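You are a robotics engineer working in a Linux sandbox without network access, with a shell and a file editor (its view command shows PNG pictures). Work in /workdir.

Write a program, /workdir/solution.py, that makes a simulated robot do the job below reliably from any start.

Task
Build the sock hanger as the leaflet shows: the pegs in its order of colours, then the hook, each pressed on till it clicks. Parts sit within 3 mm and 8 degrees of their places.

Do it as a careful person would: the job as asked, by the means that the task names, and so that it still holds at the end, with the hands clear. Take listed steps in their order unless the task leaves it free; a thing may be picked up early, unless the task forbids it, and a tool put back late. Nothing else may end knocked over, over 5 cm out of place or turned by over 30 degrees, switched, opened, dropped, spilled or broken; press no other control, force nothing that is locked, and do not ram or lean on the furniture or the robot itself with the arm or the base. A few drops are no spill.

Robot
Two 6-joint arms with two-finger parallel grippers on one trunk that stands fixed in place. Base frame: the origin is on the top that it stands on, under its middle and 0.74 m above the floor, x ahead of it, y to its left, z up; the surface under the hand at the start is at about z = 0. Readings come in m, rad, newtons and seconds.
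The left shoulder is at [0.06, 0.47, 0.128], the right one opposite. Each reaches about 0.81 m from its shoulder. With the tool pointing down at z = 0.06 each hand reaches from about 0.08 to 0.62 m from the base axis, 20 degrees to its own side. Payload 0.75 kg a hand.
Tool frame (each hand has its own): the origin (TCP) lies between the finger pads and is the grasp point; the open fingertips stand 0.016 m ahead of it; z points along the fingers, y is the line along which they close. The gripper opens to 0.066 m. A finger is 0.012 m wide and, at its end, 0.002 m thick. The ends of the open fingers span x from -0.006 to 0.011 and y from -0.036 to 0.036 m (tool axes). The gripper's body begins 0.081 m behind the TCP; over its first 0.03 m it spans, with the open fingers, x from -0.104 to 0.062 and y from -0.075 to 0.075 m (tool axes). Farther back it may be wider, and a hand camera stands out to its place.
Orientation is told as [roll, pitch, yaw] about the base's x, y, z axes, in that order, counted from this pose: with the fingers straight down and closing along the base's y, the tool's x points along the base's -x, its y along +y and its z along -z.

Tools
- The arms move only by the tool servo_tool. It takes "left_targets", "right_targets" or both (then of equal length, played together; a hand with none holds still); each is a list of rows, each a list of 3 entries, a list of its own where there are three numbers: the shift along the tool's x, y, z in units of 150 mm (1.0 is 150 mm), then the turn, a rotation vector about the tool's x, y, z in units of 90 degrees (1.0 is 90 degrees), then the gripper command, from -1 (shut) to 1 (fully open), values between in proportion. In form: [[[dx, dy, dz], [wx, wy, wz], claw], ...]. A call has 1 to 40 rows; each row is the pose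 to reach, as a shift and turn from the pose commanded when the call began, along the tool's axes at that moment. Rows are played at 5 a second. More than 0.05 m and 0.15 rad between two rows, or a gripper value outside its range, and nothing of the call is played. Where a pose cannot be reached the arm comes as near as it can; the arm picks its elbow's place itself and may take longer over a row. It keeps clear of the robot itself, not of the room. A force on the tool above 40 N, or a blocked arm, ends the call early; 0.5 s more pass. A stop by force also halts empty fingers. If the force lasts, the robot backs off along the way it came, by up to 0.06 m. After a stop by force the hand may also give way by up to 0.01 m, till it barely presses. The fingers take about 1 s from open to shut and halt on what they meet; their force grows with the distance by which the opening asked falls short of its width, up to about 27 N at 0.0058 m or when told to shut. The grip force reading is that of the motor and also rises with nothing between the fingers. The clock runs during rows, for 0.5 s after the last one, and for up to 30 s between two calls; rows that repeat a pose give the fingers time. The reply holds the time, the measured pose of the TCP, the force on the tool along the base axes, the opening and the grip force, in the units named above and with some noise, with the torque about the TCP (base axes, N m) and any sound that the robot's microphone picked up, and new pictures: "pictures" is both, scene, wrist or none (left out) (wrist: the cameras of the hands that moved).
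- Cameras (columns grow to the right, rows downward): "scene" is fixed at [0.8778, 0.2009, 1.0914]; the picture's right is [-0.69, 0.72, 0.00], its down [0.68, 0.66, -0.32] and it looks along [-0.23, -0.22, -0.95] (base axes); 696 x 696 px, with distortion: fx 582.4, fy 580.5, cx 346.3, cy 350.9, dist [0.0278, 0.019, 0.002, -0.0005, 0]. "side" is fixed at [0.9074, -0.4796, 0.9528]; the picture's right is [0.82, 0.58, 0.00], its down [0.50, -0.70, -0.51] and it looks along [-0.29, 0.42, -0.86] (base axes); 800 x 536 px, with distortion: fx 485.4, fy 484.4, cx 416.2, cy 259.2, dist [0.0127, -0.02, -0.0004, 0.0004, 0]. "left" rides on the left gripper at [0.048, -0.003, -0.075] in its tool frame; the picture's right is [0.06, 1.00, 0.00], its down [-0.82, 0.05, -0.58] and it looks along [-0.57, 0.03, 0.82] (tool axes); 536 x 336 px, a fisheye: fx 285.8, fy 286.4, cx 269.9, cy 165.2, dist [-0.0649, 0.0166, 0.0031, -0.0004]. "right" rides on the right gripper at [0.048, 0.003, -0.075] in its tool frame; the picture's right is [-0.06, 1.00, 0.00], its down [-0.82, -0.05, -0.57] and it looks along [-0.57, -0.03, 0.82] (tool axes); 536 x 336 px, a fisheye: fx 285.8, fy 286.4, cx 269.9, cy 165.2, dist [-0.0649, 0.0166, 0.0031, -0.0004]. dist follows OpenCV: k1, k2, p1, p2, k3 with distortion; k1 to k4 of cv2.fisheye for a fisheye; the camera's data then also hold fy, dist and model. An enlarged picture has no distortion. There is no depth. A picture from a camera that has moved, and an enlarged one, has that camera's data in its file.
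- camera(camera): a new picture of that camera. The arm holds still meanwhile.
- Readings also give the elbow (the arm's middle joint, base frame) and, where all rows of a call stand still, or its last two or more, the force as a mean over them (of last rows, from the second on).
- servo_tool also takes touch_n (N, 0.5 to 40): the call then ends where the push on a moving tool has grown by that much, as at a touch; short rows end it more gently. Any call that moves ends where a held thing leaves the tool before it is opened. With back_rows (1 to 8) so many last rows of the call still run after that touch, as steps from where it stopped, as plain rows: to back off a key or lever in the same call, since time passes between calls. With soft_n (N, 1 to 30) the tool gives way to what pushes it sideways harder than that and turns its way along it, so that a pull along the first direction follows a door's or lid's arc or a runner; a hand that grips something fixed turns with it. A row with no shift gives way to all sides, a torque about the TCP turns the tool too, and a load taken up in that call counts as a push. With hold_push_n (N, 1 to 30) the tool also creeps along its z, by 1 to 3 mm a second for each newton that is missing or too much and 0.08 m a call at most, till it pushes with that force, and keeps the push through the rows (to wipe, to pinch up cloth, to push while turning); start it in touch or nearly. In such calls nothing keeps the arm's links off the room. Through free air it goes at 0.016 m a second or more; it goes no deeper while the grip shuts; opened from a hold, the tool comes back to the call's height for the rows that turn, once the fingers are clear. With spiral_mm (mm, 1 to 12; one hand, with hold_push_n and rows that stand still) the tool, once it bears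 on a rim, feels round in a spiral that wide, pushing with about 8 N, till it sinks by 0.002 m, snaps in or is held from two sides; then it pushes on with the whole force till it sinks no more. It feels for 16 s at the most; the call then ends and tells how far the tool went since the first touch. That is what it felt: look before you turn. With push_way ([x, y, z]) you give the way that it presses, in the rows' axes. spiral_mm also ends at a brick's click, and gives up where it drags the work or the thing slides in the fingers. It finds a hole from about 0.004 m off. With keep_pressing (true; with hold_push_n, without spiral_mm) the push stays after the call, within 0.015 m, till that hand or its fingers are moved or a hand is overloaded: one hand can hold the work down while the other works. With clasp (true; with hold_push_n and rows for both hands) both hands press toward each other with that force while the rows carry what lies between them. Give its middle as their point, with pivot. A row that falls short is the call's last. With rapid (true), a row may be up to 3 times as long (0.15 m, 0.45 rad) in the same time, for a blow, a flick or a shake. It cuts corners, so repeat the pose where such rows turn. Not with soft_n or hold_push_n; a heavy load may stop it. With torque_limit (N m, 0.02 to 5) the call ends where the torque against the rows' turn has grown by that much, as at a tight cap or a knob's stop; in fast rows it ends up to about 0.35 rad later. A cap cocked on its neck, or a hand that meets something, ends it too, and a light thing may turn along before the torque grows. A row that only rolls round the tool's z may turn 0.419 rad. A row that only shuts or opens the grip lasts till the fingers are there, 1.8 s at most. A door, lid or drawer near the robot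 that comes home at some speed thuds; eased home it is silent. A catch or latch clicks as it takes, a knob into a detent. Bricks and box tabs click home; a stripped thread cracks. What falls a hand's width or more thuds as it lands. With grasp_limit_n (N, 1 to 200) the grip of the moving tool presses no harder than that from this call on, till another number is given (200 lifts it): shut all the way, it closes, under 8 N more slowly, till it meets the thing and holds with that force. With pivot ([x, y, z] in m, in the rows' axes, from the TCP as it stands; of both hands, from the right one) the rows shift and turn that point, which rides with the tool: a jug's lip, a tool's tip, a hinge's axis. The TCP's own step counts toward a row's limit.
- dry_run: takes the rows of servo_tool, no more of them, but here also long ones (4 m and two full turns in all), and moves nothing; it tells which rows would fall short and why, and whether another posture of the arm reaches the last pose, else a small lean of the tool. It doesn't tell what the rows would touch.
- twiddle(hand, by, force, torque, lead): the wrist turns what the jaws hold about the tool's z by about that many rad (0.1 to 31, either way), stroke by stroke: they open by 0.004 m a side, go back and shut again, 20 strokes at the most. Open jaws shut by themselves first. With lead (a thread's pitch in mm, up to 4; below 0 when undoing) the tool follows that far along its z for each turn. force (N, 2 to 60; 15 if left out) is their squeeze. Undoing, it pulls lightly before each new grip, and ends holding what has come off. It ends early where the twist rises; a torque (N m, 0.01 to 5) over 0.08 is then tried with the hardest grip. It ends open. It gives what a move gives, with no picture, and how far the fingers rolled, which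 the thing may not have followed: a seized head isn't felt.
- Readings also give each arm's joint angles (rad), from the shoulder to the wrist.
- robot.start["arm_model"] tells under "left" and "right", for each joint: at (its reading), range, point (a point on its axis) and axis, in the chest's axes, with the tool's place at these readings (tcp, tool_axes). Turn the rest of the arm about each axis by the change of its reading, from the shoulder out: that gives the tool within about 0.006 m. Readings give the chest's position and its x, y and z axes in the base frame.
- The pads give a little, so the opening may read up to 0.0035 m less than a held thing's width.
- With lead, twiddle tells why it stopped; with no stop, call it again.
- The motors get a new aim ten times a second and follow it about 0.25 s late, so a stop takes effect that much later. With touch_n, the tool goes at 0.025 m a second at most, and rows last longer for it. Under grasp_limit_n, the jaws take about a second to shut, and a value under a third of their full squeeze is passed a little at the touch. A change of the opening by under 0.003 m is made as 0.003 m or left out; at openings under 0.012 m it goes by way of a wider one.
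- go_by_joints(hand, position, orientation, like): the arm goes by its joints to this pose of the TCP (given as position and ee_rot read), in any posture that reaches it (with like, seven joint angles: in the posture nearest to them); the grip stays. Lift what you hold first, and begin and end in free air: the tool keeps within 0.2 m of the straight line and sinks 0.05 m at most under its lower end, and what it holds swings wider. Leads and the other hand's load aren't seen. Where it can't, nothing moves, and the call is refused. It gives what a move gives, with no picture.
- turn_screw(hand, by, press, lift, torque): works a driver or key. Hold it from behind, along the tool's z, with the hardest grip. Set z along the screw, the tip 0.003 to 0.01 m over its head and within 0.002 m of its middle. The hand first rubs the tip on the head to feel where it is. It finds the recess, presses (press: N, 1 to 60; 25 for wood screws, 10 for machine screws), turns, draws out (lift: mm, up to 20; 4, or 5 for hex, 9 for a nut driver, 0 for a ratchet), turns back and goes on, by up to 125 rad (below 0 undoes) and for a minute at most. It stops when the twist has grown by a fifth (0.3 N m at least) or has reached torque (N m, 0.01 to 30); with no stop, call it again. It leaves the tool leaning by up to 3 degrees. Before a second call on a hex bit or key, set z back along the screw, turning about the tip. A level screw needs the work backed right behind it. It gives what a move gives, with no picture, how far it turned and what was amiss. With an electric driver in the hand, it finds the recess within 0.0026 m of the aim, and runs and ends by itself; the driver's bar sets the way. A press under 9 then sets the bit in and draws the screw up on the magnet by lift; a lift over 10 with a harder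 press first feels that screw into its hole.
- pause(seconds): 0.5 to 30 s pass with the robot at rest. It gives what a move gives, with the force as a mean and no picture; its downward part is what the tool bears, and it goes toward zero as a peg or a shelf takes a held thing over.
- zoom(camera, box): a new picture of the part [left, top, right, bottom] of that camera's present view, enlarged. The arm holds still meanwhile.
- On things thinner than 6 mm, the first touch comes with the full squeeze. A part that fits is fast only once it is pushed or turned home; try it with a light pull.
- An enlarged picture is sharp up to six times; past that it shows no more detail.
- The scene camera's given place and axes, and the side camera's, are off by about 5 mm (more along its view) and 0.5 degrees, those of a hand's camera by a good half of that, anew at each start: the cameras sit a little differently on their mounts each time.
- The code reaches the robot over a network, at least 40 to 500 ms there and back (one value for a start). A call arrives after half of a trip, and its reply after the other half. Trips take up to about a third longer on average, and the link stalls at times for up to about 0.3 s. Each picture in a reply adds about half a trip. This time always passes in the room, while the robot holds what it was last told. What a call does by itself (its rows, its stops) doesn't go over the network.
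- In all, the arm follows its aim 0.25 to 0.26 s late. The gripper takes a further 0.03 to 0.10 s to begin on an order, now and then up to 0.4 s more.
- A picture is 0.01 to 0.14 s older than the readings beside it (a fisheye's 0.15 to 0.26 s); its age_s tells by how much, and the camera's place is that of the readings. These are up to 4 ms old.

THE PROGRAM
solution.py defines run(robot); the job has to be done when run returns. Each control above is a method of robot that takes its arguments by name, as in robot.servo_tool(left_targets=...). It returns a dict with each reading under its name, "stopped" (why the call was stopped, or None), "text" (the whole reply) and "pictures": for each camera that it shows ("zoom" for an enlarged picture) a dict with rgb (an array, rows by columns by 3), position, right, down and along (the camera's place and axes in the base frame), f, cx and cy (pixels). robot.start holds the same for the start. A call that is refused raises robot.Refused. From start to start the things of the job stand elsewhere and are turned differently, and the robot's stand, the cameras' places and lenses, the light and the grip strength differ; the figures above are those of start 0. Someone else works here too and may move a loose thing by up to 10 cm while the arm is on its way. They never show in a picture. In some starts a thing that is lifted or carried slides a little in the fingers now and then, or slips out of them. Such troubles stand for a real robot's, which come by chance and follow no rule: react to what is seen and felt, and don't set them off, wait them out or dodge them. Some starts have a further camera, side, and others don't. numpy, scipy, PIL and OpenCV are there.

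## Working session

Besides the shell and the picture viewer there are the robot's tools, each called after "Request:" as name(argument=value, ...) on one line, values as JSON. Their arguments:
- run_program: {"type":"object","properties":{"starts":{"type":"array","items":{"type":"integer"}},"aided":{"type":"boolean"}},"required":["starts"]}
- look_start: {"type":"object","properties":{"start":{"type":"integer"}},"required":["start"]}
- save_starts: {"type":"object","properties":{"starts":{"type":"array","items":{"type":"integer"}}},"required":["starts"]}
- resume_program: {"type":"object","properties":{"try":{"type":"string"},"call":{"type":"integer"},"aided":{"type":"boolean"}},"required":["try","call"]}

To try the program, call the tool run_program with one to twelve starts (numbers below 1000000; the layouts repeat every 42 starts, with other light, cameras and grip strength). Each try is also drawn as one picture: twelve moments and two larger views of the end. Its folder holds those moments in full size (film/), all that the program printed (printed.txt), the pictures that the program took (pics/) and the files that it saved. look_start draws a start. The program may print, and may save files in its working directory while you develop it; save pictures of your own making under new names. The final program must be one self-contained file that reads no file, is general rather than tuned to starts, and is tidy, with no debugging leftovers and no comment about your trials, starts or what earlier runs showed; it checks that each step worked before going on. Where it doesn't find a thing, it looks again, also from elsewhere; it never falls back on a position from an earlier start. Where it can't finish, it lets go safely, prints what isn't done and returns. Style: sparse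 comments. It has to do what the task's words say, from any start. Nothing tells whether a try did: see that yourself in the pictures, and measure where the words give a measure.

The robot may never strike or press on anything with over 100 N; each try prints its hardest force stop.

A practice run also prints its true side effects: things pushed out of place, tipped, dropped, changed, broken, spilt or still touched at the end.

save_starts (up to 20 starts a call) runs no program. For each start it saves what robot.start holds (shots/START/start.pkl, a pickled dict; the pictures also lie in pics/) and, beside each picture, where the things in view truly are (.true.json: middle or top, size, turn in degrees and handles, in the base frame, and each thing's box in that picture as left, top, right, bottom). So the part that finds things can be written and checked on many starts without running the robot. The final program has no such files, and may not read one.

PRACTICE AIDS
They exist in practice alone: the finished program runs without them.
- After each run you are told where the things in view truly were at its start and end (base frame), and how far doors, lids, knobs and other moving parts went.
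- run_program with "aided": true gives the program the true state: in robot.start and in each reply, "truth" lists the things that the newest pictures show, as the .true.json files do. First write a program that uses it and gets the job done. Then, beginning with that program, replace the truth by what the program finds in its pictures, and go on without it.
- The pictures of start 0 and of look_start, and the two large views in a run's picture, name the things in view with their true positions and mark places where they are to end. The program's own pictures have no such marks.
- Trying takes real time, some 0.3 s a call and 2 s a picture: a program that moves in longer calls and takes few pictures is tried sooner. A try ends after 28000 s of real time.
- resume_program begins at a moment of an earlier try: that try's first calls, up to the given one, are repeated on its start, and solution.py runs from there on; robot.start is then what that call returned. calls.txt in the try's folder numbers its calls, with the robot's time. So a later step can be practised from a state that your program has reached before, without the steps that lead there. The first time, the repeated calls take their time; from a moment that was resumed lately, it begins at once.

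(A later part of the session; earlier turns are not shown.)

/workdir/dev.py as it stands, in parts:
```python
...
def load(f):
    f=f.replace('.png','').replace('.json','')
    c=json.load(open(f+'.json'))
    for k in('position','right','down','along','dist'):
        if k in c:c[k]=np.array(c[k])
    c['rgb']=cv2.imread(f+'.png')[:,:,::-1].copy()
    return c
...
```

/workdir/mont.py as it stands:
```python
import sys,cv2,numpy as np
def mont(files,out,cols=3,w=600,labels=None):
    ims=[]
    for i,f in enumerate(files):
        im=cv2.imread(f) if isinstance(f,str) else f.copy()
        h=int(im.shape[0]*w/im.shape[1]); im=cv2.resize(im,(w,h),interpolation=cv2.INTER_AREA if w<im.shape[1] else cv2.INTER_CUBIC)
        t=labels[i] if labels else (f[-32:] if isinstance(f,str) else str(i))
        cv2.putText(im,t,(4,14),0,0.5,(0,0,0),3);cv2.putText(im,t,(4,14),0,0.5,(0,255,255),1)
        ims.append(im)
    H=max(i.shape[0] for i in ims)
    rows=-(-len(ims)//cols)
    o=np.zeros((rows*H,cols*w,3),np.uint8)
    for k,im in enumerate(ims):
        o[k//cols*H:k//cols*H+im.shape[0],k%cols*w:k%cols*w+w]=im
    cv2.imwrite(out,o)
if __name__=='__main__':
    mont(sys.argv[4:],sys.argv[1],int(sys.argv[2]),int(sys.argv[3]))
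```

View /workdir/v/a.png

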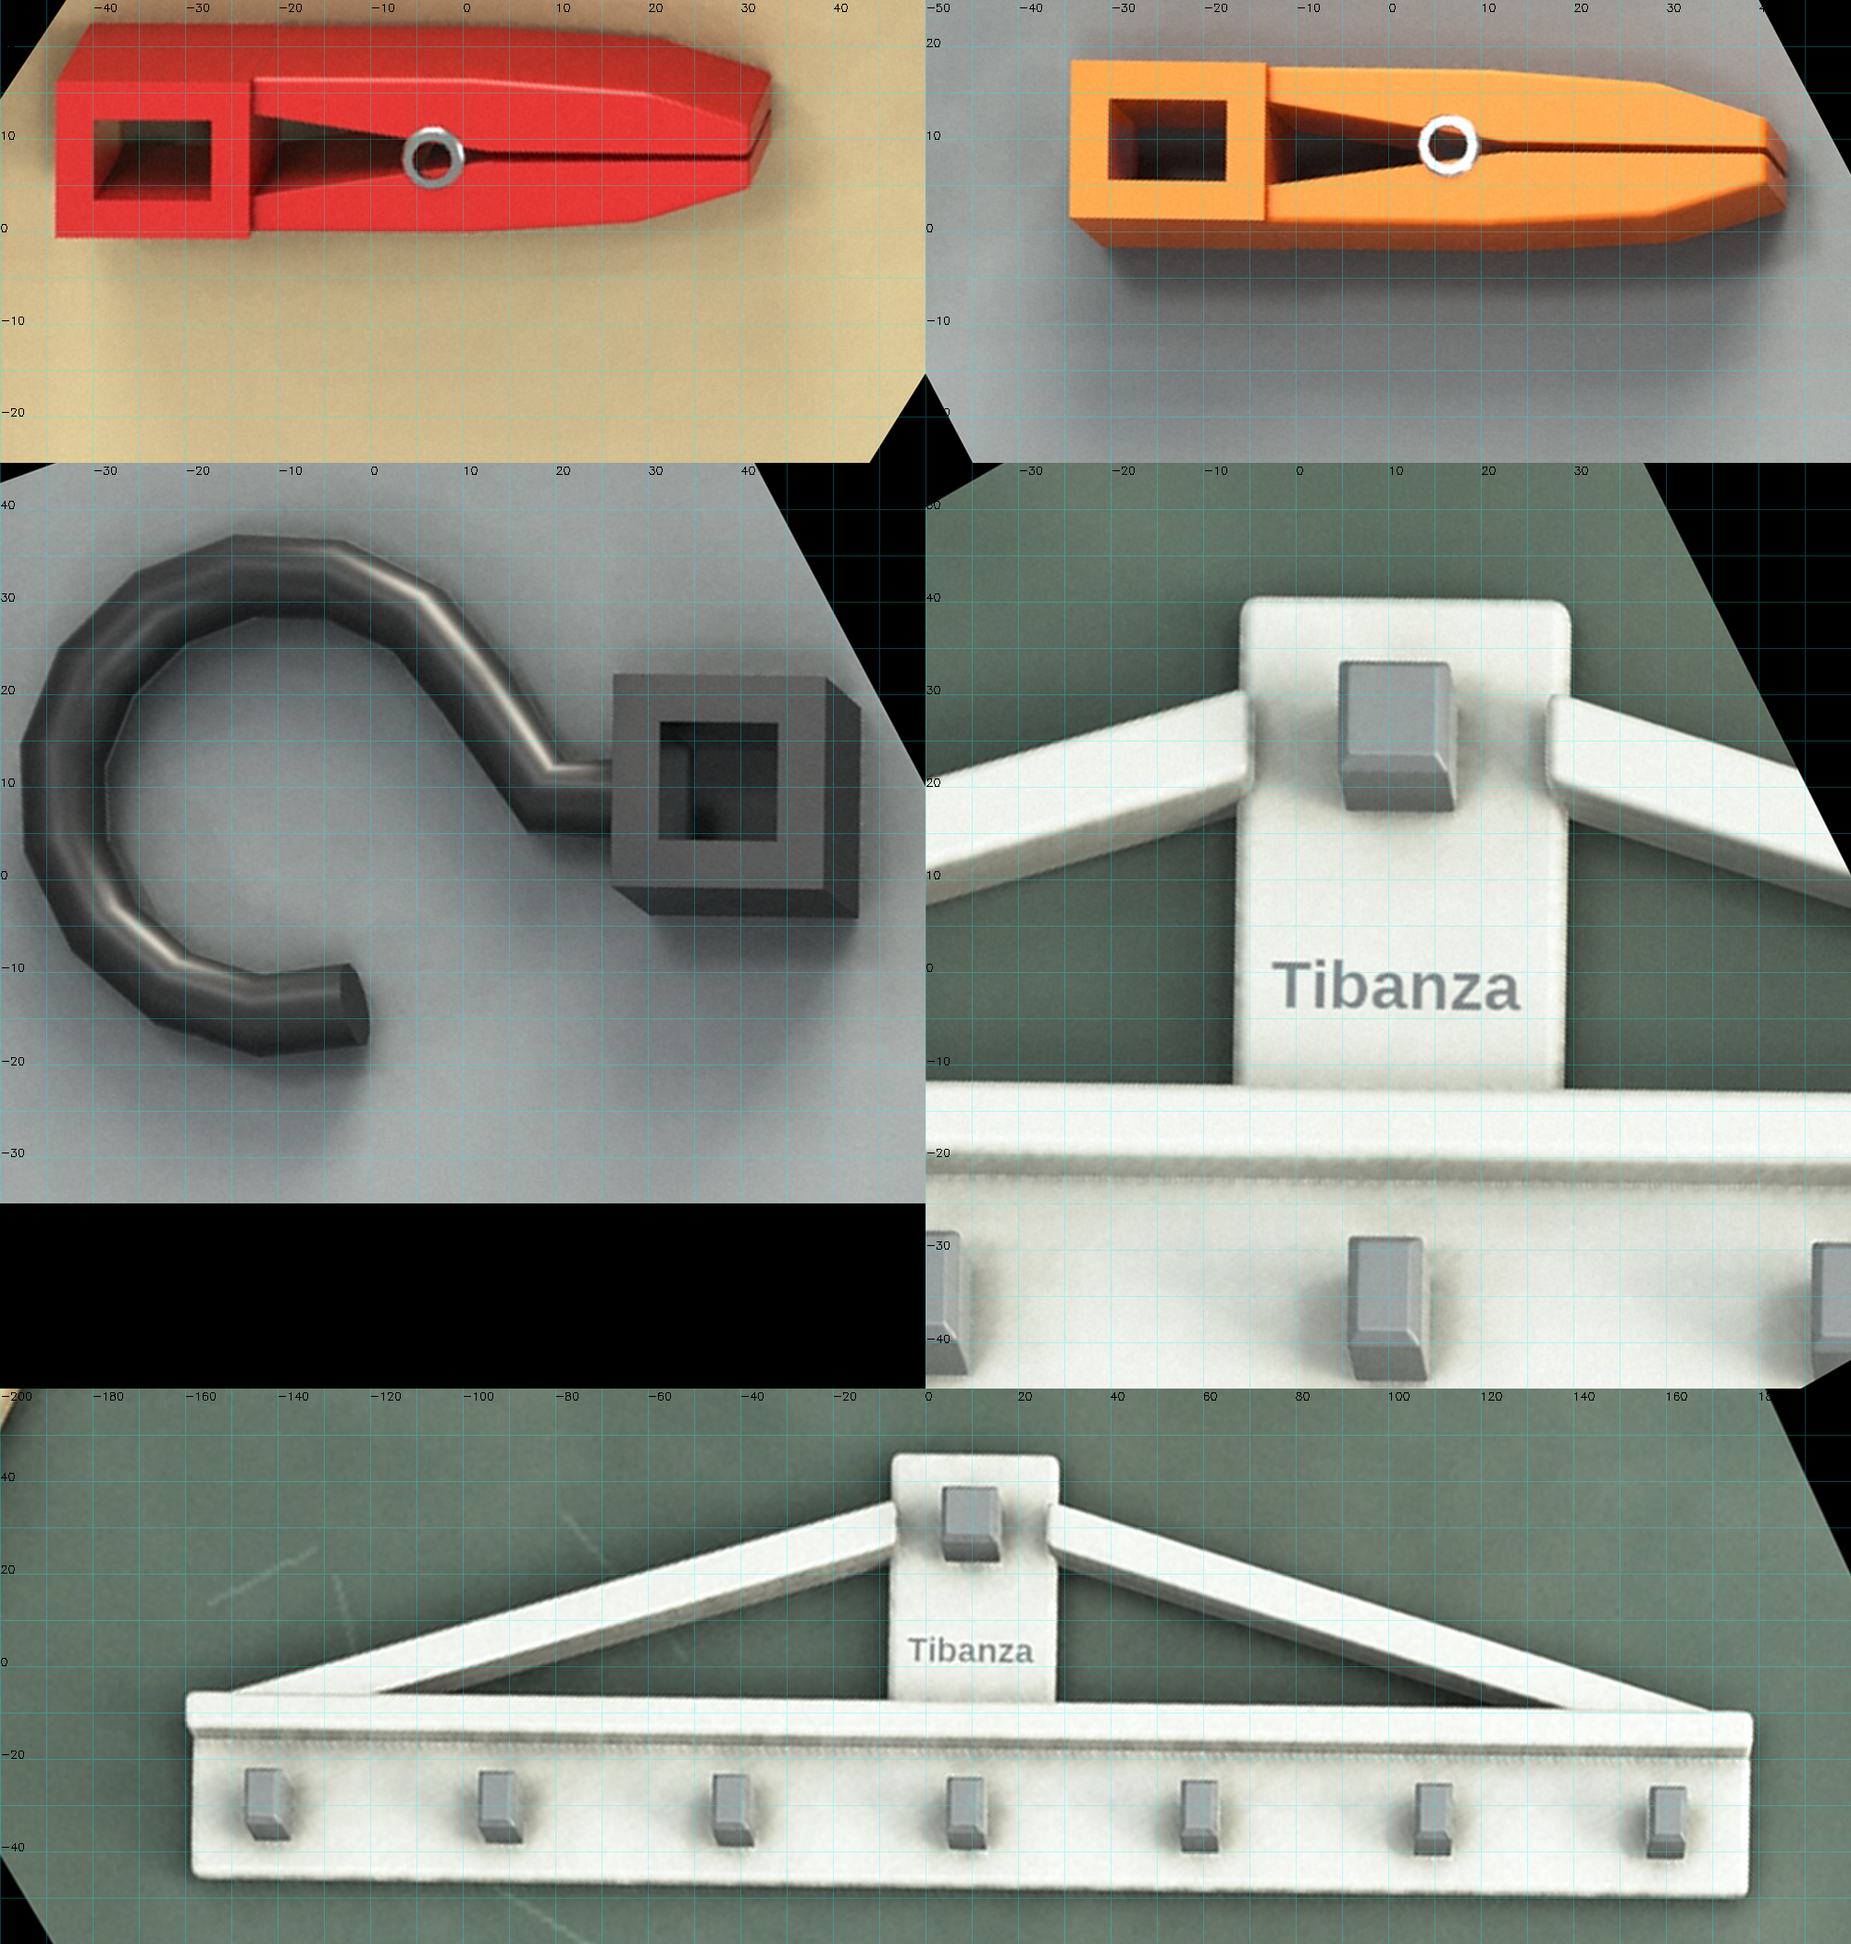

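```bash
cd /workdir; mkdir -p src exp
python3 - <<'E'
from dev import *
d='runs/005_start0/pics/'
a=load(d+'002_zoom');b=load(d+'008_zoom')
def ray(c,u):
    v=c['right']*(u[0]-c['cx'])/c['f']+c['down']*(u[1]-c['cy'])/c['f']+c['along'];return v/np.linalg.norm(v)
ya=np.radians(-7);R=np.array([[np.cos(ya),np.sin(ya),0],[-np.sin(ya),np.cos(ya),0],[0,0,1]])
loc=lambda p:np.round(R@(p-[0.224,-0.029,0]),3)
for ua,ub in(((246,23),(112,210)),((81,317),(277,425)),((401,650),(518,236))):
    ra=ray(a,np.array(ua)*696/660);rb=ray(b,np.array(ub)*800/660)
    t=np.linalg.lstsq(np.c_[ra,-rb],b['position']-a['position'],rcond=None)[0]
    print(loc(a['position']+t[0]*ra),loc(b['position']+t[1]*rb))
for c,u,k in((a,(557,519),696),(b,(184,341),800),(b,(277,425),800),(a,(401,650),696)):
    r=ray(c,np.array(u)*k/660);print(loc(c['position']-r*c['position'][2]/r[2]))
E
cat > solution.py <<'E'
import numpy as np, cv2, pickle
from scipy.spatial.transform import Rotation as Rot
R0=np.diag([-1.,1,-1])
LOG=[]
def pose(p,R):
    T=np.eye(4);T[:3,:3]=R;T[:3,3]=p;return T
def tool(p,yaw,lean):
    return pose(p,Rot.from_euler('ZY',[yaw,-lean],degrees=True).as_matrix()@R0)
class A:
    def __init__(s,robot,h): s.robot=robot;s.h=h;s.r=robot.start;s.g=1
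    def T(s): return pose(s.r[s.h+'_position'],Rot.from_euler('xyz',s.r[s.h+'_ee_rot']).as_matrix()@R0)
    def call(s,rows,tag='',**k):
        s.r=s.robot.servo_tool(**{s.h+'_targets':rows},**k);LOG.append((tag,s.h,s.r))
        print(tag,s.r['time_s'],*[s.r[s.h+'_'+n] for n in('position','ee_rot','force','gripper_width','joint angles')],s.r['stopped'],s.r.get('sound',''))
        return s.r
    def go(s,T,tag='go',step=0.03,**k):
        D=np.linalg.inv(s.T())@T;w=Rot.from_matrix(D[:3,:3]).as_rotvec();d=D[:3,3]
        n=int(max(np.linalg.norm(d)/step,np.linalg.norm(w)/0.1))+1
        return s.call([[list(d*min(i,n)/n/0.15),list(w*min(i,n)/n/(np.pi/2)),s.g] for i in range(1,n+3)],tag,**k)
    def by(s,d,tag='by',**k):
        T=s.T();T[:3,3]+=d;return s.go(T,tag,**k)
    def zoom(s,box):
        LOG.append(('zoom',s.h,s.robot.zoom(camera=s.h,box=box)))
def run(robot):
    L=A(robot,'left');R=A(robot,'right')
    L.go(tool([0.33,0.6,0.3],0,0))
    T={t['name']:t for t in robot.start['truth']}
    F=T['sock hanger frame'];fy=F['yaw']-90;u=np.array([np.cos(np.radians(fy)),np.sin(np.radians(fy)),0]);v=np.array([-u[1],u[0],0])
    stud=lambda k,z:np.r_[F['centre'][:2],z]+0.032*u+0.05*(k-3)*v
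    R.g=0.1
    R.go(tool(stud(2,0.12),fy,20),pictures='both')
    R.go(tool(stud(2,0.05),fy,20))
    R.go(tool(stud(2,0.05),fy,20),pictures='both');R.zoom([170,60,370,185])
    LOG.append(('side','',robot.zoom(camera='side',box=[200,100,460,340])))
    for ax in range(3):
        for sg in(1,1,1,1,-1,-1,-1,-1,-1,-1,1,1):
            R.by(np.eye(3)[ax]*sg*0.0015,f'ax{ax} {sg}',pictures='wrist')
    P=T['red sock peg'];py=P['yaw']-90;pu=np.array([np.cos(np.radians(py)),np.sin(np.radians(py)),0])
    head=lambda z:np.r_[P['centre'][:2],z]-0.0266*pu
    R.by([0,0,0.06])
    R.go(tool(head(0.11),py,10),pictures='wrist')
    R.go(tool(head(0.045),py,10))
    R.go(tool(head(0.045),py,10),pictures='wrist');R.zoom([170,60,370,185])
    for g in(-1,-0.5,0.1):
        R.g=g;R.by([0,0,0]);R.by([0,0,0],pictures='wrist');R.zoom([170,60,370,185])
    R.by([0,0,0.06]);R.go(tool([0.33,-0.6,0.3],0,0))
    L.r=R.r;L.g=0.3
    P=T['hanger hook'];py=P['yaw']-90;pu=np.array([np.cos(np.radians(py)),np.sin(np.radians(py)),0])
    head=lambda z:np.r_[P['centre'][:2],z]+0.034*pu
    L.go(tool(head(0.11),py,10));L.go(tool(head(0.11),py,10),pictures='wrist')
    L.go(tool(head(0.045),py,10));L.go(tool(head(0.045),py,10),pictures='wrist');L.zoom([170,60,370,185])
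    L.by([0,0,0.06])
    L.go(tool(stud(5,0.12),fy,10),pictures='wrist')
    for k,le in((6,0),(5,10),(4,20)):
        L.go(tool(stud(k,0.05),fy,le));L.go(tool(stud(k,0.045),fy,le),pictures='wrist');L.zoom([170,60,370,185])
    L.go(tool(stud(3,0.045)-0.063*u,fy,22),pictures='both');L.zoom([170,60,370,185])
    LOG.append(('side','',robot.zoom(camera='side',box=[240,20,500,260])))
    pickle.dump(LOG,open('log.pkl','wb'))
E
```

```text
[-0.053 -0.198  0.264] [-0.057 -0.2    0.269]
[ 0.088 -0.2    0.002] [ 0.09  -0.2    0.001]
[ 0.086  0.222 -0.006] [ 0.09   0.223 -0.008]
[-0.105  0.222  0.   ]
[-0.101 -0.201  0.   ]
[ 0.089 -0.2    0.   ]
[0.09  0.223 0.   ]
```

Request:
run_program(starts=[0], aided=true)

```text
start 0: the program ran to its end; ended at 100 s after 77 calls; force stops 0; side effects: sock hanger leaflet is still touched; picture: runs/006_start0/film.png
truly, at the start (base frame, m): sock hanger frame middle [0.475, 0.004, 0.009], turned 104.0 degrees; red sock peg middle [0.504, -0.274, 0.011], turned 78.0 degrees; orange sock peg middle [0.56, 0.389, 0.011], turned 106.0 degrees; yellow sock peg middle [0.612, -0.296, 0.011], turned 78.0 degrees; green sock peg middle [0.589, -0.404, 0.011], turned 78.0 degrees; teal sock peg middle [0.542, 0.451, 0.011], turned 106.0 degrees; blue sock peg middle [0.482, -0.382, 0.011], turned 78.0 degrees; purple sock peg middle [0.577, 0.326, 0.011], turned 106.0 degrees; hanger hook middle [0.45, 0.357, 0.01], turned 106.0 degrees; hanger leaflet middle [0.224, -0.029, 0.133], turned 83.0 degrees; hanger peg tray middle [0.55, -0.34, 0.007], turned 78.0 degrees; hanger hook tray middle [0.505, 0.373, 0.007], turned 106.0 degrees
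truly, at the end (base frame, m): sock hanger frame middle [0.475, 0.004, 0.009], turned 104.0 degrees; red sock peg middle [0.504, -0.274, 0.011], turned 78.0 degrees; orange sock peg middle [0.56, 0.389, 0.011], turned 106.0 degrees; yellow sock peg middle [0.612, -0.296, 0.011], turned 78.0 degrees; green sock peg middle [0.589, -0.404, 0.011], turned 78.0 degrees; teal sock peg middle [0.542, 0.451, 0.011], turned 106.0 degrees; blue sock peg middle [0.482, -0.382, 0.011], turned 78.0 degrees; purple sock peg middle [0.577, 0.326, 0.011], turned 106.0 degrees; hanger hook middle [0.45, 0.357, 0.01], turned 106.0 degrees; hanger leaflet middle [0.219, -0.045, 0.133], turned 84.0 degrees; hanger peg tray middle [0.55, -0.34, 0.007], turned 78.0 degrees; hanger hook tray middle [0.505, 0.373, 0.007], turned 106.0 degrees
] 0.0161 [0.496, 0.405, 0.0, 1.66, -0.138, 0.962, 0.782] None 
by 68.3 [0.4762, -0.2705, 0.0413] [-0.009, -0.166, -0.215] [-2.7, -1.7, 1.0] 0.0161 [0.496, 0.405, 0.0, 1.658, -0.138, 0.962, 0.782] None 
by 69.9 [0.4763, -0.2709, 0.0412] [-0.011, -0.164, -0.213] [-2.8, -1.5, 0.1] 0.036 [0.496, 0.405, 0.0, 1.658, -0.14, 0.965, 0.782] None 
by 71.1 [0.4764, -0.2709, 0.0413] [-0.011, -0.164, -0.213] [-1.9, -0.9, 0.0] 0.036 [0.496, 0.405, 0.0, 1.658, -0.14, 0.965, 0.782] None 
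by 73.1 [0.474, -0.2722, 0.0892] [-0.023, -0.149, -0.216] [0.4, 0.9, -3.0] 0.036 [0.496, 0.344, 0.0, 1.58, -0.126, 1.122, 0.763] None 
go 77.0 [0.3252, -0.6009, 0.3003] [0.025, -0.026, -0.004] [-2.0, 1.2, -3.3] 0.036 [-0.482, -0.194, 0.0, 1.543, 0.035, 1.782, -0.473] None 
go 80.4 [0.4792, 0.3703, 0.1069] [0.014, -0.167, 0.274] [-3.4, 1.2, -0.1] 0.0431 [0.281, 0.216, 0.0, 1.71, -0.113, 1.082, 0.602] None 
go 81.6 [0.4844, 0.3663, 0.1105] [0.006, -0.185, 0.276] [-2.9, 1.2, -1.0] 0.0431 [0.286, 0.22, 0.0, 1.695, -0.115, 1.077, 0.607] None 
go 83.2 [0.4891, 0.3618, 0.0512] [-0.012, -0.181, 0.282] [0.2, -1.0, 0.7] 0.0431 [0.286, 0.312, 0.0, 1.772, -0.11, 0.901, 0.628] None 
go 84.4 [0.4816, 0.365, 0.0416] [0.0, -0.173, 0.274] [2.1, -0.9, 1.0] 0.0431 [0.286, 0.314, 0.0, 1.808, -0.119, 0.878, 0.628] None 
by 86.2 [0.4776, 0.3671, 0.091] [0.016, -0.15, 0.28] [-1.7, -0.6, -1.8] 0.0431 [0.284, 0.243, 0.0, 1.728, -0.106, 1.056, 0.611] None 
go 89.0 [0.4816, 0.1113, 0.1289] [-0.002, -0.194, 0.241] [-5.9, 5.0, -1.6] 0.0431 [0.763, 0.663, 0.0, 0.916, -0.162, 1.457, 1.012] None 
go 90.9 [0.4711, 0.1542, 0.0437] [0.009, 0.004, 0.255] [3.8, -3.7, -0.2] 0.0431 [0.656, 0.667, 0.0, 1.187, -0.002, 1.299, 0.909] None 
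go 92.1 [0.4689, 0.1568, 0.0433] [0.003, 0.007, 0.236] [4.5, -4.5, -1.0] 0.0431 [0.653, 0.653, 0.0, 1.213, 0.003, 1.283, 0.887] None 
go 93.7 [0.4818, 0.113, 0.0587] [-0.007, -0.181, 0.244] [-3.7, 4.0, -0.2] 0.0431 [0.756, 0.696, 0.0, 1.091, -0.157, 1.253, 1.04] None 
go 94.8 [0.4847, 0.1101, 0.0445] [0.0, -0.178, 0.25] [-4.6, 4.8, 0.7] 0.0431 [0.756, 0.735, 0.0, 1.072, -0.157, 1.244, 1.049] None 
go 96.5 [0.4909, 0.0587, 0.0501] [-0.002, -0.351, 0.238] [-4.3, 6.4, 0.1] 0.0431 [0.864, 0.85, 0.0, 0.867, -0.325, 1.276, 1.173] None 
go 97.7 [0.493, 0.0573, 0.0452] [0.002, -0.349, 0.239] [-5.0, 5.5, -1.0] 0.0431 [0.864, 0.869, 0.0, 0.846, -0.325, 1.279, 1.173] None 
go 99.5 [0.4523, -0.0008, 0.0464] [0.005, -0.386, 0.253] [-4.8, 7.8, 0.3] 0.0431 [0.993, 1.011, 0.0, 0.579, -0.368, 1.438, 1.274] None
```

```bash
cd /workdir; ls runs; head -42 runs/006*/printed.txt | sed 's/None//; s/, /,/g'; ls runs/006*/pics/*.png | xargs -n1 basename | tr '\n' ' '
```

```text
004_start0
005_start0
006_start0
go 4.2 [0.3273,0.6008,0.2938] [-0.023,0.009,0.003] [-2.5,-1.5,-2.3] 0.066 [-0.466,-0.173,0.0,1.543,0.017,1.789,-0.461]  
go 6.8 [0.5196,-0.0379,0.1201] [0.003,-0.342,0.232] [-5.6,-5.0,-1.2] 0.036 [0.812,0.948,0.0,0.445,-0.183,1.461,0.572]  
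go 8.5 [0.5202,-0.0388,0.0423] [-0.014,-0.342,0.253] [5.0,4.3,0.9] 0.036 [0.813,0.93,0.0,0.738,-0.204,1.196,0.609]  
go 9.7 [0.5176,-0.0371,0.0426] [-0.007,-0.342,0.248] [5.8,6.9,-0.2] 0.036 [0.817,0.92,0.0,0.756,-0.202,1.185,0.618]  
ax0 1 11.3 [0.5174,-0.0368,0.043] [-0.005,-0.342,0.248] [1.3,0.7,-1.1] 0.036 [0.817,0.92,0.0,0.756,-0.201,1.187,0.618]  
ax0 1 12.6 [0.5183,-0.0355,0.048] [0.0,-0.346,0.244] [-1.6,-2.8,-0.3] 0.036 [0.817,0.92,0.0,0.738,-0.199,1.196,0.618]  
ax0 1 13.8 [0.5191,-0.0343,0.0514] [0.003,-0.351,0.246] [-3.5,-4.0,-0.7] 0.036 [0.817,0.92,0.0,0.728,-0.197,1.201,0.614]  
ax0 1 15.1 [0.5199,-0.0336,0.0543] [0.005,-0.353,0.246] [-4.5,-4.6,-0.4] 0.036 [0.817,0.922,0.0,0.719,-0.197,1.206,0.611]  
ax0 -1 16.4 [0.5199,-0.0336,0.0543] [0.005,-0.354,0.246] [1.7,2.6,0.7] 0.036 [0.817,0.922,0.0,0.719,-0.197,1.206,0.611]  
ax0 -1 17.6 [0.5193,-0.0343,0.0519] [0.003,-0.351,0.248] [4.0,3.8,0.1] 0.036 [0.817,0.92,0.0,0.728,-0.197,1.201,0.611]  
ax0 -1 18.9 [0.5184,-0.0352,0.0482] [0.0,-0.345,0.25] [5.2,5.6,-1.0] 0.036 [0.817,0.92,0.0,0.74,-0.197,1.194,0.613]  
ax0 -1 20.1 [0.5176,-0.0362,0.0459] [-0.002,-0.344,0.248] [5.5,6.6,-0.5] 0.036 [0.817,0.918,0.0,0.749,-0.197,1.19,0.616]  
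ax0 -1 21.4 [0.5167,-0.037,0.0435] [-0.003,-0.341,0.246] [6.3,6.7,-0.9] 0.036 [0.817,0.918,0.0,0.757,-0.199,1.187,0.62]  
ax0 -1 22.6 [0.5149,-0.0366,0.0441] [-0.003,-0.341,0.248] [6.0,7.0,0.4] 0.036 [0.82,0.911,0.0,0.768,-0.201,1.183,0.621]  
ax0 1 23.9 [0.5149,-0.0364,0.0444] [-0.003,-0.341,0.248] [2.0,1.5,-1.6] 0.036 [0.82,0.911,0.0,0.768,-0.201,1.183,0.621]  
ax0 1 25.1 [0.5151,-0.0359,0.0458] [-0.003,-0.342,0.246] [-1.4,-1.7,-1.4] 0.036 [0.82,0.911,0.0,0.763,-0.201,1.187,0.621]  
ax1 1 26.4 [0.5156,-0.0356,0.0482] [-0.002,-0.346,0.246] [-2.4,-2.4,-0.8] 0.036 [0.82,0.911,0.0,0.756,-0.201,1.19,0.621]  
ax1 1 27.6 [0.5168,-0.0341,0.0531] [0.004,-0.351,0.242] [-3.8,-4.4,0.1] 0.036 [0.82,0.911,0.0,0.742,-0.201,1.199,0.621]  
ax1 1 28.9 [0.5173,-0.0334,0.0554] [0.005,-0.354,0.24] [-4.3,-4.8,-1.1] 0.036 [0.82,0.911,0.0,0.733,-0.201,1.203,0.621]  
ax1 1 30.1 [0.5175,-0.0314,0.0582] [0.007,-0.358,0.241] [-4.6,-6.2,-0.6] 0.036 [0.822,0.915,0.0,0.717,-0.201,1.21,0.621]  
ax1 -1 31.4 [0.5175,-0.0311,0.0582] [0.009,-0.36,0.241] [-0.7,-1.5,0.6] 0.036 [0.824,0.915,0.0,0.717,-0.201,1.21,0.621]  
ax1 -1 32.6 [0.5175,-0.031,0.0567] [0.009,-0.36,0.242] [2.0,3.2,0.8] 0.036 [0.824,0.915,0.0,0.723,-0.201,1.203,0.621]  
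ax1 -1 33.9 [0.5161,-0.0322,0.0521] [0.005,-0.354,0.246] [3.2,5.0,1.9] 0.036 [0.824,0.915,0.0,0.738,-0.201,1.194,0.621]  
ax1 -1 35.1 [0.5157,-0.0327,0.0498] [0.002,-0.349,0.247] [4.0,4.2,-0.5] 0.036 [0.824,0.915,0.0,0.747,-0.201,1.19,0.621]  
ax1 -1 36.4 [0.5142,-0.0342,0.0445] [-0.002,-0.342,0.25] [5.4,6.9,0.6] 0.036 [0.824,0.913,0.0,0.763,-0.201,1.183,0.621]  
ax1 -1 37.6 [0.5136,-0.0351,0.0429] [-0.003,-0.34,0.251] [6.4,7.2,-0.7] 0.036 [0.824,0.909,0.0,0.775,-0.199,1.176,0.621]  
ax1 1 38.9 [0.5135,-0.0353,0.0432] [-0.003,-0.34,0.251] [1.1,1.2,-1.2] 0.036 [0.822,0.909,0.0,0.775,-0.201,1.178,0.621]  
ax1 1 40.1 [0.5136,-0.0352,0.0452] [-0.003,-0.34,0.25] [-1.1,-1.6,-2.4] 0.036 [0.822,0.909,0.0,0.768,-0.201,1.185,0.621]  
ax2 1 41.3 [0.5139,-0.0348,0.0473] [-0.003,-0.342,0.25] [-2.3,-2.1,-2.0] 0.036 [0.822,0.909,0.0,0.761,-0.201,1.189,0.621]  
ax2 1 42.7 [0.5139,-0.0349,0.0476] [-0.003,-0.342,0.25] [-0.9,-0.8,-1.4] 0.036 [0.822,0.909,0.0,0.761,-0.201,1.19,0.621]  
ax2 1 43.9 [0.5139,-0.035,0.0487] [-0.004,-0.342,0.248] [-1.4,-1.0,-1.1] 0.036 [0.824,0.909,0.0,0.757,-0.201,1.196,0.621]  
ax2 1 45.2 [0.514,-0.0349,0.0505] [-0.004,-0.342,0.248] [-1.5,-1.6,-2.0] 0.036 [0.822,0.909,0.0,0.752,-0.201,1.201,0.621]  
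ax2 -1 46.4 [0.5146,-0.0344,0.0525] [-0.002,-0.346,0.246] [-1.0,-0.3,-1.3] 0.036 [0.824,0.908,0.0,0.747,-0.199,1.201,0.621]  
ax2 -1 47.6 [0.5146,-0.0343,0.0529] [0.0,-0.346,0.246] [-1.3,-0.5,-0.8] 0.036 [0.824,0.908,0.0,0.747,-0.199,1.201,0.621]  
ax2 -1 48.9 [0.5152,-0.0336,0.053] [0.002,-0.349,0.246] [-0.1,0.5,-0.2] 0.036 [0.824,0.908,0.0,0.745,-0.199,1.199,0.621]  
ax2 -1 50.1 [0.5156,-0.033,0.0532] [0.005,-0.353,0.246] [2.5,1.7,0.7] 0.036 [0.824,0.908,0.0,0.747,-0.199,1.192,0.621]  
ax2 -1 51.4 [0.5159,-0.0327,0.0533] [0.005,-0.354,0.246] [2.5,2.7,0.4] 0.036 [0.824,0.908,0.0,0.747,-0.199,1.19,0.621]  
ax2 -1 52.6 [0.5152,-0.0332,0.0504] [0.005,-0.353,0.248] [1.6,2.2,1.4] 0.036 [0.824,0.908,0.0,0.757,-0.199,1.183,0.621]  
ax2 1 53.9 [0.5152,-0.0332,0.0504] [0.005,-0.353,0.248] [2.3,2.2,0.1] 0.036 [0.822,0.908,0.0,0.757,-0.199,1.183,0.621]  
ax2 1 55.1 [0.5148,-0.0337,0.0503] [0.002,-0.35,0.248] [0.5,0.9,-0.7] 0.036 [0.822,0.908,0.0,0.757,-0.199,1.187,0.621]  
by 56.8 [0.5133,-0.0363,0.1] [-0.009,-0.337,0.248] [0.0,-0.8,-2.2] 0.036 [0.822,0.906,0.0,0.592,-0.19,1.368,0.586]  
go 59.4 [0.4813,-0.2637,0.1155] [0.023,-0.176,-0.203] [5.1,3.3,-0.2] 0.036 [0.496,0.319,0.0,1.529,-0.105,1.147,0.731]  
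000_left.png 000_right.png 000_scene.png 000_side.png 002_right.png 002_scene.png 004_right.png 004_scene.png 005_zoom.png 006_zoom.png 007_right.png 008_right.png 009_right.png 010_right.png 012_right.png 013_right.png 014_right.png 015_right.png 017_right.png 018_right.png 019_right.png 020_right.png 021_right.png 023_right.png 024_right.png 025_right.png 026_right.png 027_right.png 029_right.png 030_right.png 031_right.png 032_right.png 033_right.png 035_right.png 036_right.png 037_right.png 038_right.png 040_right.png 041_right.png 042_right.png 043_right.png 044_right.png 046_right.png 047_right.png 048_right.png 049_right.png 052_right.png 054_right.png 056_zoom.png 058_right.png 059_zoom.png 061_right.png 063_zoom.png 065_right.png 066_zoom.png 071_left.png 074_left.png 075_zoom.png 077_left.png 080_left.png 081_zoom.png 083_left.png 085_zoom.png 087_left.png 088_zoom.png 089_left.png 089_scene.png 090_zoom.png 091_zoom.png 
```

```bash
cd /workdir/runs/006_start0/pics; python3 ../../../mont.py ../../../v/a.jpg 3 640 002_right.png 004_right.png 005_zoom.png 052_right.png 054_right.png 056_zoom.png 058_right.png 074_left.png 080_left.png 089_left.png 006_zoom.png 091_zoom.png
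```

```text
(no output)
```

View /workdir/v/a.jpg

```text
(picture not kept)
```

```bash
cd /workdir; cp solution.py exp/e1.py; cat > src/a_geom.py <<'E'
"""Builds the sock hanger: the pegs in the leaflet's order of colours, then the hook."""
import itertools

import cv2
import numpy as np
from scipy.optimize import linear_sum_assignment
from scipy.spatial import ConvexHull
from scipy.spatial.transform import Rotation

MM = 0.001
DEG = np.pi / 180
FINGERS_DOWN = np.diag([-1.0, 1.0, -1.0])
inv = np.linalg.inv
norm = np.linalg.norm


class Trouble(Exception):
    """A step did not work."""


# ---------------------------------------------------------------- poses

def pose(position=(0, 0, 0), turn=(0, 0, 0)):
    T = np.eye(4)
    T[:3, :3] = Rotation.from_rotvec(turn).as_matrix()
    T[:3, 3] = position
    return T


def flat_pose(x, y, z, yaw):
    return pose((x, y, z), (0, 0, yaw))


def raised(T, height):
    return pose((0, 0, height)) @ T


def apply(T, points):
    return np.asarray(points) @ T[:3, :3].T + T[:3, 3]


def turn_of(T):
    return Rotation.from_matrix(T[:3, :3]).as_rotvec()


def yaw_of(T):
    return np.arctan2(T[1, 0], T[0, 0])


def wrap(angle):
    return (angle + np.pi) % (2 * np.pi) - np.pi


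def between(A, B, share):
    T = A @ pose(turn=share * turn_of(inv(A) @ B))
    T[:3, 3] = A[:3, 3] + share * (B[:3, 3] - A[:3, 3])
    return T


class Chain:
    """Kinematics of one arm."""

    def __init__(self, start, side):
        model = start["arm_model"][side]
        chest = np.eye(4)
        chest[:3, :3] = np.array(start["chest axes"]).T
        chest[:3, 3] = start["chest position"]
        self.used = [i for i, axis in enumerate(model["axis"]) if norm(axis) > 0.5]
        self.zero = np.array(model["at"])[self.used]
        self.limits = np.array(model["range"])[self.used]
        self.points = apply(chest, model["point"])[self.used]
        self.axes = np.array(model["axis"])[self.used] @ chest[:3, :3].T
        self.axes /= norm(self.axes, axis=1, keepdims=True)
        tool_turn = Rotation.from_matrix(np.array(model["tool_axes"]).T).as_rotvec()
        self.tool = chest @ pose(model["tcp"], tool_turn)
        self.shoulder = self.points[1]
        self.upper = norm(self.points[2] - self.points[1])
        self.fore = norm(self.points[4] - self.points[2])
        self.hand = norm(self.tool[:3, 3] - self.points[4])

    def forward(self, angles):
        """The tool's pose and its Jacobian."""
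        T, points, axes = np.eye(4), [], []
        for point, axis, angle in zip(self.points, self.axes, angles - self.zero):
            points.append(apply(T, point))
            axes.append(T[:3, :3] @ axis)
            step = pose(turn=axis * angle)
            step[:3, 3] = point - step[:3, :3] @ point
            T = T @ step
        T = T @ self.tool
        return T, np.hstack([np.cross(axes, T[:3, 3] - points), axes]).T

    def solve(self, goal, angles):
        for _ in range(40):
            T, jacobian = self.forward(angles)
            error = np.r_[goal[:3, 3] - T[:3, 3], turn_of(goal @ inv(T))]
            if norm(error) < 1e-6:
                break
            step = np.linalg.solve(jacobian.T @ jacobian + 1e-5 * np.eye(6), jacobian.T @ error)
            angles = angles + step / max(1, abs(step).max() / 0.2)
        return angles
E
python3 - <<'E'
exec(open('src/a_geom.py').read())
import pickle
np.set_printoptions(precision=1,suppress=True,linewidth=200,formatter={'float':lambda x:'%6.1f'%x})
s=pickle.load(open('shots/0/start.pkl','rb'));L=pickle.load(open('runs/006_start0/log.pkl','rb'))
src=open('exp/e1.py').read().replace("pickle.dump(LOG,open('log.pkl','wb'))","").replace("        print(tag","        (tag")
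def rd(r,h):
    T=np.eye(4);T[:3,3]=r[h+'_position'];T[:3,:3]=Rotation.from_euler('xyz',r[h+'_ee_rot']).as_matrix()@FINGERS_DOWN;return T
import json
s['truth']=json.load(open('shots/0/pics/000_scene.true.json'))['things']
ch={h:Chain(s,h) for h in('left','right')}
print(ch['left'].upper,ch['left'].fore,ch['left'].hand)
cmd={}
for h in ch:
    T=rd(s,h);w=T[:3,3]-T[:3,2]*ch[h].hand;T[:3,:3]=FINGERS_DOWN;T[:3,3]=w+T[:3,2]*ch[h].hand+[0,0,0.007];cmd[h]=T;print(T[:3,3]*1000)
class Fake:
    start=s;i=0
    def zoom(f,**k): f.i+=1
    def servo_tool(f,**k):
        tag,h,r=L[f.i];f.i+=1;row=k[h+'_targets'][-1]
        cmd[h]=cmd[h]@pose(np.array(row[0])*.15,np.array(row[1])*np.pi/2)
        q=np.array(r[h+'_joint angles'])[ch[h].used];qc=ch[h].solve(cmd[h],q)
        T,J=ch[h].forward(q)
        tau=J.T@np.r_[r[h+'_force'],r[h+'_wrist_torque']]
        if f.i<50 or f.i>60:print('%-7s'%tag,q*1000,(qc-q)*1000,tau*10)
        return r
g={};exec(src,g);g['run'](Fake())
E
```

```text
0.30587752907077037 0.30003660390546755 0.19974999375017566
[ 326.3  139.3  278.3]
[ 371.7 -191.8  215.1]
go      [-466.0 -173.0 1543.0   17.0 1789.0 -461.0] [  10.6  -11.0   -7.1    4.6   -3.7   16.9] [  -0.2    1.3   10.0    0.1    5.0    0.9]
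go      [ 812.0  948.0  445.0 -183.0 1461.0  572.0] [   2.6   51.8 -137.0   -5.6   56.7  -17.2] [   1.0    7.4   13.5    1.5   14.3    0.4]
go      [ 813.0  930.0  738.0 -204.0 1196.0  609.0] [   4.7   -8.2  -40.9   -1.6   10.5   -0.1] [  -1.8  -10.6  -16.7   -1.6  -12.3   -0.1]
go      [ 817.0  920.0  756.0 -202.0 1185.0  618.0] [   3.7  -17.2  -46.3    1.3   16.3   -1.1] [   6.5   -5.6  -18.2    0.5  -16.4   -0.2]
ax0 1   [ 817.0  920.0  756.0 -201.0 1187.0  618.0] [   1.8  -10.4  -59.6    1.5   20.2   -4.5] [  -2.4    5.1    0.2   -0.7   -2.6    0.1]
ax0 1   [ 817.0  920.0  738.0 -199.0 1196.0  618.0] [  -0.1   -3.3  -55.3    0.6   17.3   -7.9] [  -6.2    3.8    7.2   -1.4    5.8    0.3]
ax0 1   [ 817.0  920.0  728.0 -197.0 1201.0  614.0] [  -2.0    4.0  -59.4   -0.3   18.7   -7.3] [  -3.2    8.4   13.6   -0.0   10.5    0.1]
ax0 1   [ 817.0  922.0  719.0 -197.0 1206.0  611.0] [  -3.9    9.5  -64.9    0.9   20.2   -7.7] [  -2.0    7.3   14.9    0.4   12.6    0.4]
ax0 -1  [ 817.0  922.0  719.0 -197.0 1206.0  611.0] [  -2.0    2.0  -50.4   -0.3   13.7   -4.3] [   4.4   -6.1   -8.3    0.4   -5.7   -0.1]
ax0 -1  [ 817.0  920.0  728.0 -197.0 1201.0  611.0] [  -0.1   -3.3  -45.4   -1.4   12.4   -0.9] [  -0.3   -4.1  -11.3   -1.0   -9.8    0.1]
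ax0 -1  [ 817.0  920.0  740.0 -197.0 1194.0  613.0] [   1.8  -10.3  -43.7   -2.5   13.3    0.5] [   3.2    0.9  -12.1    0.3  -13.3   -0.2]
ax0 -1  [ 817.0  918.0  749.0 -197.0 1190.0  616.0] [   3.7  -15.2  -39.5   -3.7   11.5    0.9] [   6.6   -3.0  -15.9    1.0  -15.4   -0.4]
ax0 -1  [ 817.0  918.0  757.0 -199.0 1187.0  620.0] [   5.7  -21.9  -34.6   -2.8    8.7    0.2] [   3.3   -1.6  -16.5   -0.1  -16.6   -0.0]
ax0 -1  [ 820.0  911.0  768.0 -201.0 1183.0  621.0] [   4.6  -21.4  -32.9   -1.9    7.2    2.6] [   5.9   -9.2  -20.7    0.4  -16.9   -0.1]
ax0 1   [ 820.0  911.0  768.0 -201.0 1183.0  621.0] [   2.7  -14.9  -45.5   -0.8   12.7   -0.8] [  -1.8    7.8    0.1   -0.6   -3.9   -0.1]
ax0 1   [ 820.0  911.0  763.0 -201.0 1187.0  621.0] [   0.7   -8.2  -53.5    0.3   14.5   -4.1] [  -2.0    9.8    9.0    0.1    4.3    0.4]
ax1 1   [ 820.0  911.0  756.0 -201.0 1190.0  621.0] [   2.5   -0.8  -60.7    0.2   18.5   -3.7] [  -0.4    7.0    9.4    0.8    6.1    0.1]
ax1 1   [ 820.0  911.0  742.0 -201.0 1199.0  621.0] [   4.3    6.7  -61.3    0.2   16.8   -3.3] [  -3.1    3.5   11.7   -0.0   10.7   -0.3]
ax1 1   [ 820.0  911.0  733.0 -201.0 1203.0  621.0] [   6.1   14.5  -67.4    0.1   20.3   -3.0] [  -2.9   11.4   17.2    0.2   12.7   -0.3]
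ax1 1   [ 822.0  915.0  717.0 -201.0 1210.0  621.0] [   5.9   18.6  -66.9    0.1   21.0   -2.8] [  -7.9    8.8   17.6   -1.1   14.7   -0.3]
ax1 -1  [ 824.0  915.0  717.0 -201.0 1210.0  621.0] [   2.1   10.5  -51.4    0.1   13.3   -3.0] [  -3.7   -1.8    1.9   -1.4    3.6   -0.3]
ax1 -1  [ 824.0  915.0  723.0 -201.0 1203.0  621.0] [   0.3    2.7  -42.3    0.2   12.8   -3.3] [   5.8   -6.9   -9.8    0.4   -6.8   -0.2]
ax1 -1  [ 824.0  915.0  738.0 -201.0 1194.0  621.0] [  -1.5   -4.9  -42.7    0.3   14.6   -3.7] [   8.5  -15.5  -18.3    1.2  -11.4    0.1]
ax1 -1  [ 824.0  915.0  747.0 -201.0 1190.0  621.0] [  -3.2  -12.2  -37.5    0.3   11.6   -4.1] [   1.3   -0.2   -9.4   -0.2   -9.5    0.0]
ax1 -1  [ 824.0  913.0  763.0 -201.0 1183.0  621.0] [  -5.0  -17.4  -39.7    0.4   11.7   -4.6] [   7.8  -10.8  -21.0    1.1  -16.9    0.0]
ax1 -1  [ 824.0  909.0  775.0 -199.0 1176.0  621.0] [  -6.8  -20.4  -38.2   -1.5   12.0   -5.1] [   4.7   -3.4  -18.6    0.3  -17.8    0.0]
ax1 1   [ 822.0  909.0  775.0 -201.0 1178.0  621.0] [  -3.0  -13.4  -51.7    0.4   16.7   -4.6] [   0.7    5.8    0.3    0.7   -2.8    0.2]
ax1 1   [ 822.0  909.0  768.0 -201.0 1185.0  621.0] [  -1.3   -6.2  -58.6    0.3   16.6   -4.1] [  -2.5   16.2   12.3    0.6    4.6    0.1]
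ax2 1   [ 822.0  909.0  761.0 -201.0 1189.0  621.0] [  -1.2   -7.1  -54.9    0.7   16.7   -5.0] [   0.0   14.3   13.1    1.5    6.3    0.6]
ax2 1   [ 822.0  909.0  761.0 -201.0 1190.0  621.0] [  -1.2   -7.9  -58.4    1.0   19.9   -5.9] [   0.2    9.1    7.0    0.4    2.5    0.1]
ax2 1   [ 824.0  909.0  757.0 -201.0 1196.0  621.0] [  -3.2   -8.7  -57.9    1.3   18.1   -6.8] [   1.5    7.7    7.0    1.3    3.3    0.2]
ax2 1   [ 822.0  909.0  752.0 -201.0 1201.0  621.0] [  -1.2   -9.4  -56.5    1.6   17.4   -7.7] [  -1.1   13.9   11.5    0.5    5.0    0.2]
ax2 -1  [ 824.0  908.0  747.0 -199.0 1201.0  621.0] [  -3.2   -7.7  -47.9   -0.7   13.1   -6.8] [   3.1    8.4    6.1    0.8    1.9   -0.2]
ax2 -1  [ 824.0  908.0  747.0 -199.0 1201.0  621.0] [  -3.2   -6.9  -44.3   -1.0    8.9   -5.9] [   3.1    6.3    5.8    1.3    3.1    0.2]
ax2 -1  [ 824.0  908.0  745.0 -199.0 1199.0  621.0] [  -3.2   -6.2  -38.8   -1.3    6.7   -5.0] [   2.2    1.7    0.7    1.0    0.2    0.4]
ax2 -1  [ 824.0  908.0  747.0 -199.0 1192.0  621.0] [  -3.2   -5.4  -37.2   -1.7    9.5   -4.1] [  -3.7   -5.9   -8.0   -1.9   -5.1    0.2]
ax2 -1  [ 824.0  908.0  747.0 -199.0 1190.0  621.0] [  -3.3   -4.7  -33.7   -2.0    7.2   -3.2] [   1.6   -4.5   -8.5   -0.2   -6.5   -0.3]
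ax2 -1  [ 824.0  908.0  757.0 -199.0 1183.0  621.0] [  -3.3   -3.9  -40.2   -2.3   10.0   -2.3] [   3.2  -10.6  -10.5   -0.2   -5.7   -0.3]
ax2 1   [ 822.0  908.0  757.0 -199.0 1183.0  621.0] [  -1.3   -4.7  -43.7   -2.0   14.2   -3.2] [   0.2   -2.9   -7.0   -0.7   -5.9   -0.3]
ax2 1   [ 822.0  908.0  757.0 -199.0 1187.0  621.0] [  -1.2   -5.4  -47.2   -1.7   14.4   -4.1] [   1.6    3.3    0.0    1.0   -1.8    0.4]
by      [ 822.0  906.0  592.0 -190.0 1368.0  586.0] [  -1.0   11.0 -110.5    0.5   43.3  -11.7] [  -3.9   13.3    8.1   -0.5    1.8    0.3]
go      [ 496.0  319.0 1529.0 -105.0 1147.0  731.0] [  -3.4  -22.4   -9.0    0.7   -3.6    5.6] [   3.6    0.7  -15.7    0.2  -11.5   -0.3]
go      [ 496.0  370.0 1662.0 -133.0  955.0  770.0] [  -1.2    8.3  -18.8   -5.1    2.7   13.2] [  -1.0   -7.8   -6.3   -0.8   -0.6    0.1]
go      [ 496.0  405.0 1660.0 -136.0  963.0  777.0] [  -0.0    1.9  -22.6   -6.0   -1.8   13.9] [   5.0    6.1   10.0    2.1    4.7   -0.3]
by      [ 496.0  405.0 1660.0 -138.0  958.0  782.0] [  -0.0    1.9  -22.6   -4.0    3.2    8.9] [   0.4   -1.2    1.0    0.3    1.5   -0.2]
by      [ 496.0  405.0 1660.0 -138.0  958.0  782.0] [  -0.0    1.9  -22.6   -4.0    3.2    8.9] [  -2.5    2.1    3.7   -0.5    2.5   -0.1]
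go      [ 286.0  312.0 1772.0 -110.0  901.0  628.0] [   6.6    1.6   -6.3   -5.4   -4.9   18.6] [   3.6   -2.6   -2.8    1.7   -0.4    0.5]
go      [ 286.0  314.0 1808.0 -119.0  878.0  628.0] [   3.5   -5.0  -11.9   -5.1    4.3   20.8] [   1.6   -5.7  -10.2    0.6   -4.2    0.0]
by      [ 284.0  243.0 1728.0 -106.0 1056.0  611.0] [   5.8  -20.9  -23.2   -3.9    3.3   12.9] [   3.9    7.7    9.4    2.2    2.7    0.4]
go      [ 763.0  663.0  916.0 -162.0 1457.0 1012.0] [   1.1   24.2  -71.1   -5.9   25.0    7.1] [   0.8    8.5   20.2    1.6   15.3   -0.6]
go      [ 656.0  667.0 1187.0   -2.0 1299.0  909.0] [  -2.4  -12.8  -30.1    0.7    7.5   -2.5] [   2.8   -2.8  -13.7    1.1   -9.9    0.4]
go      [ 653.0  653.0 1213.0    3.0 1283.0  887.0] [  -3.5  -18.5  -24.8   -1.7    2.4    4.1] [   4.3    0.3  -14.7    1.3  -12.1   -0.0]
go      [ 756.0  696.0 1091.0 -157.0 1253.0 1040.0] [   2.1   14.0  -52.7   -4.7   10.7   10.0] [  -3.2    5.2   15.2    0.1   11.1   -0.5]
go      [ 756.0  735.0 1072.0 -157.0 1244.0 1049.0] [   6.9    8.7  -50.1   -4.0   12.7    8.5] [  -3.8    1.3   15.1   -0.6   12.7    0.0]
go      [ 864.0  850.0  867.0 -325.0 1276.0 1173.0] [   0.0   28.2  -87.0   -2.9   32.9   -1.0] [  -9.3    5.2   17.2   -0.7   14.9   -0.4]
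go      [ 864.0  869.0  846.0 -325.0 1279.0 1173.0] [  -5.8   22.6  -75.1   -2.2   28.5    0.6] [  -3.0   11.7   20.0    1.3   14.4   -0.1]
go      [ 993.0 1011.0  579.0 -368.0 1438.0 1274.0] [   4.6   23.3  -75.2   -5.4   22.3    0.7] [  -7.1    5.5   16.3    0.1   17.6   -0.7]
```

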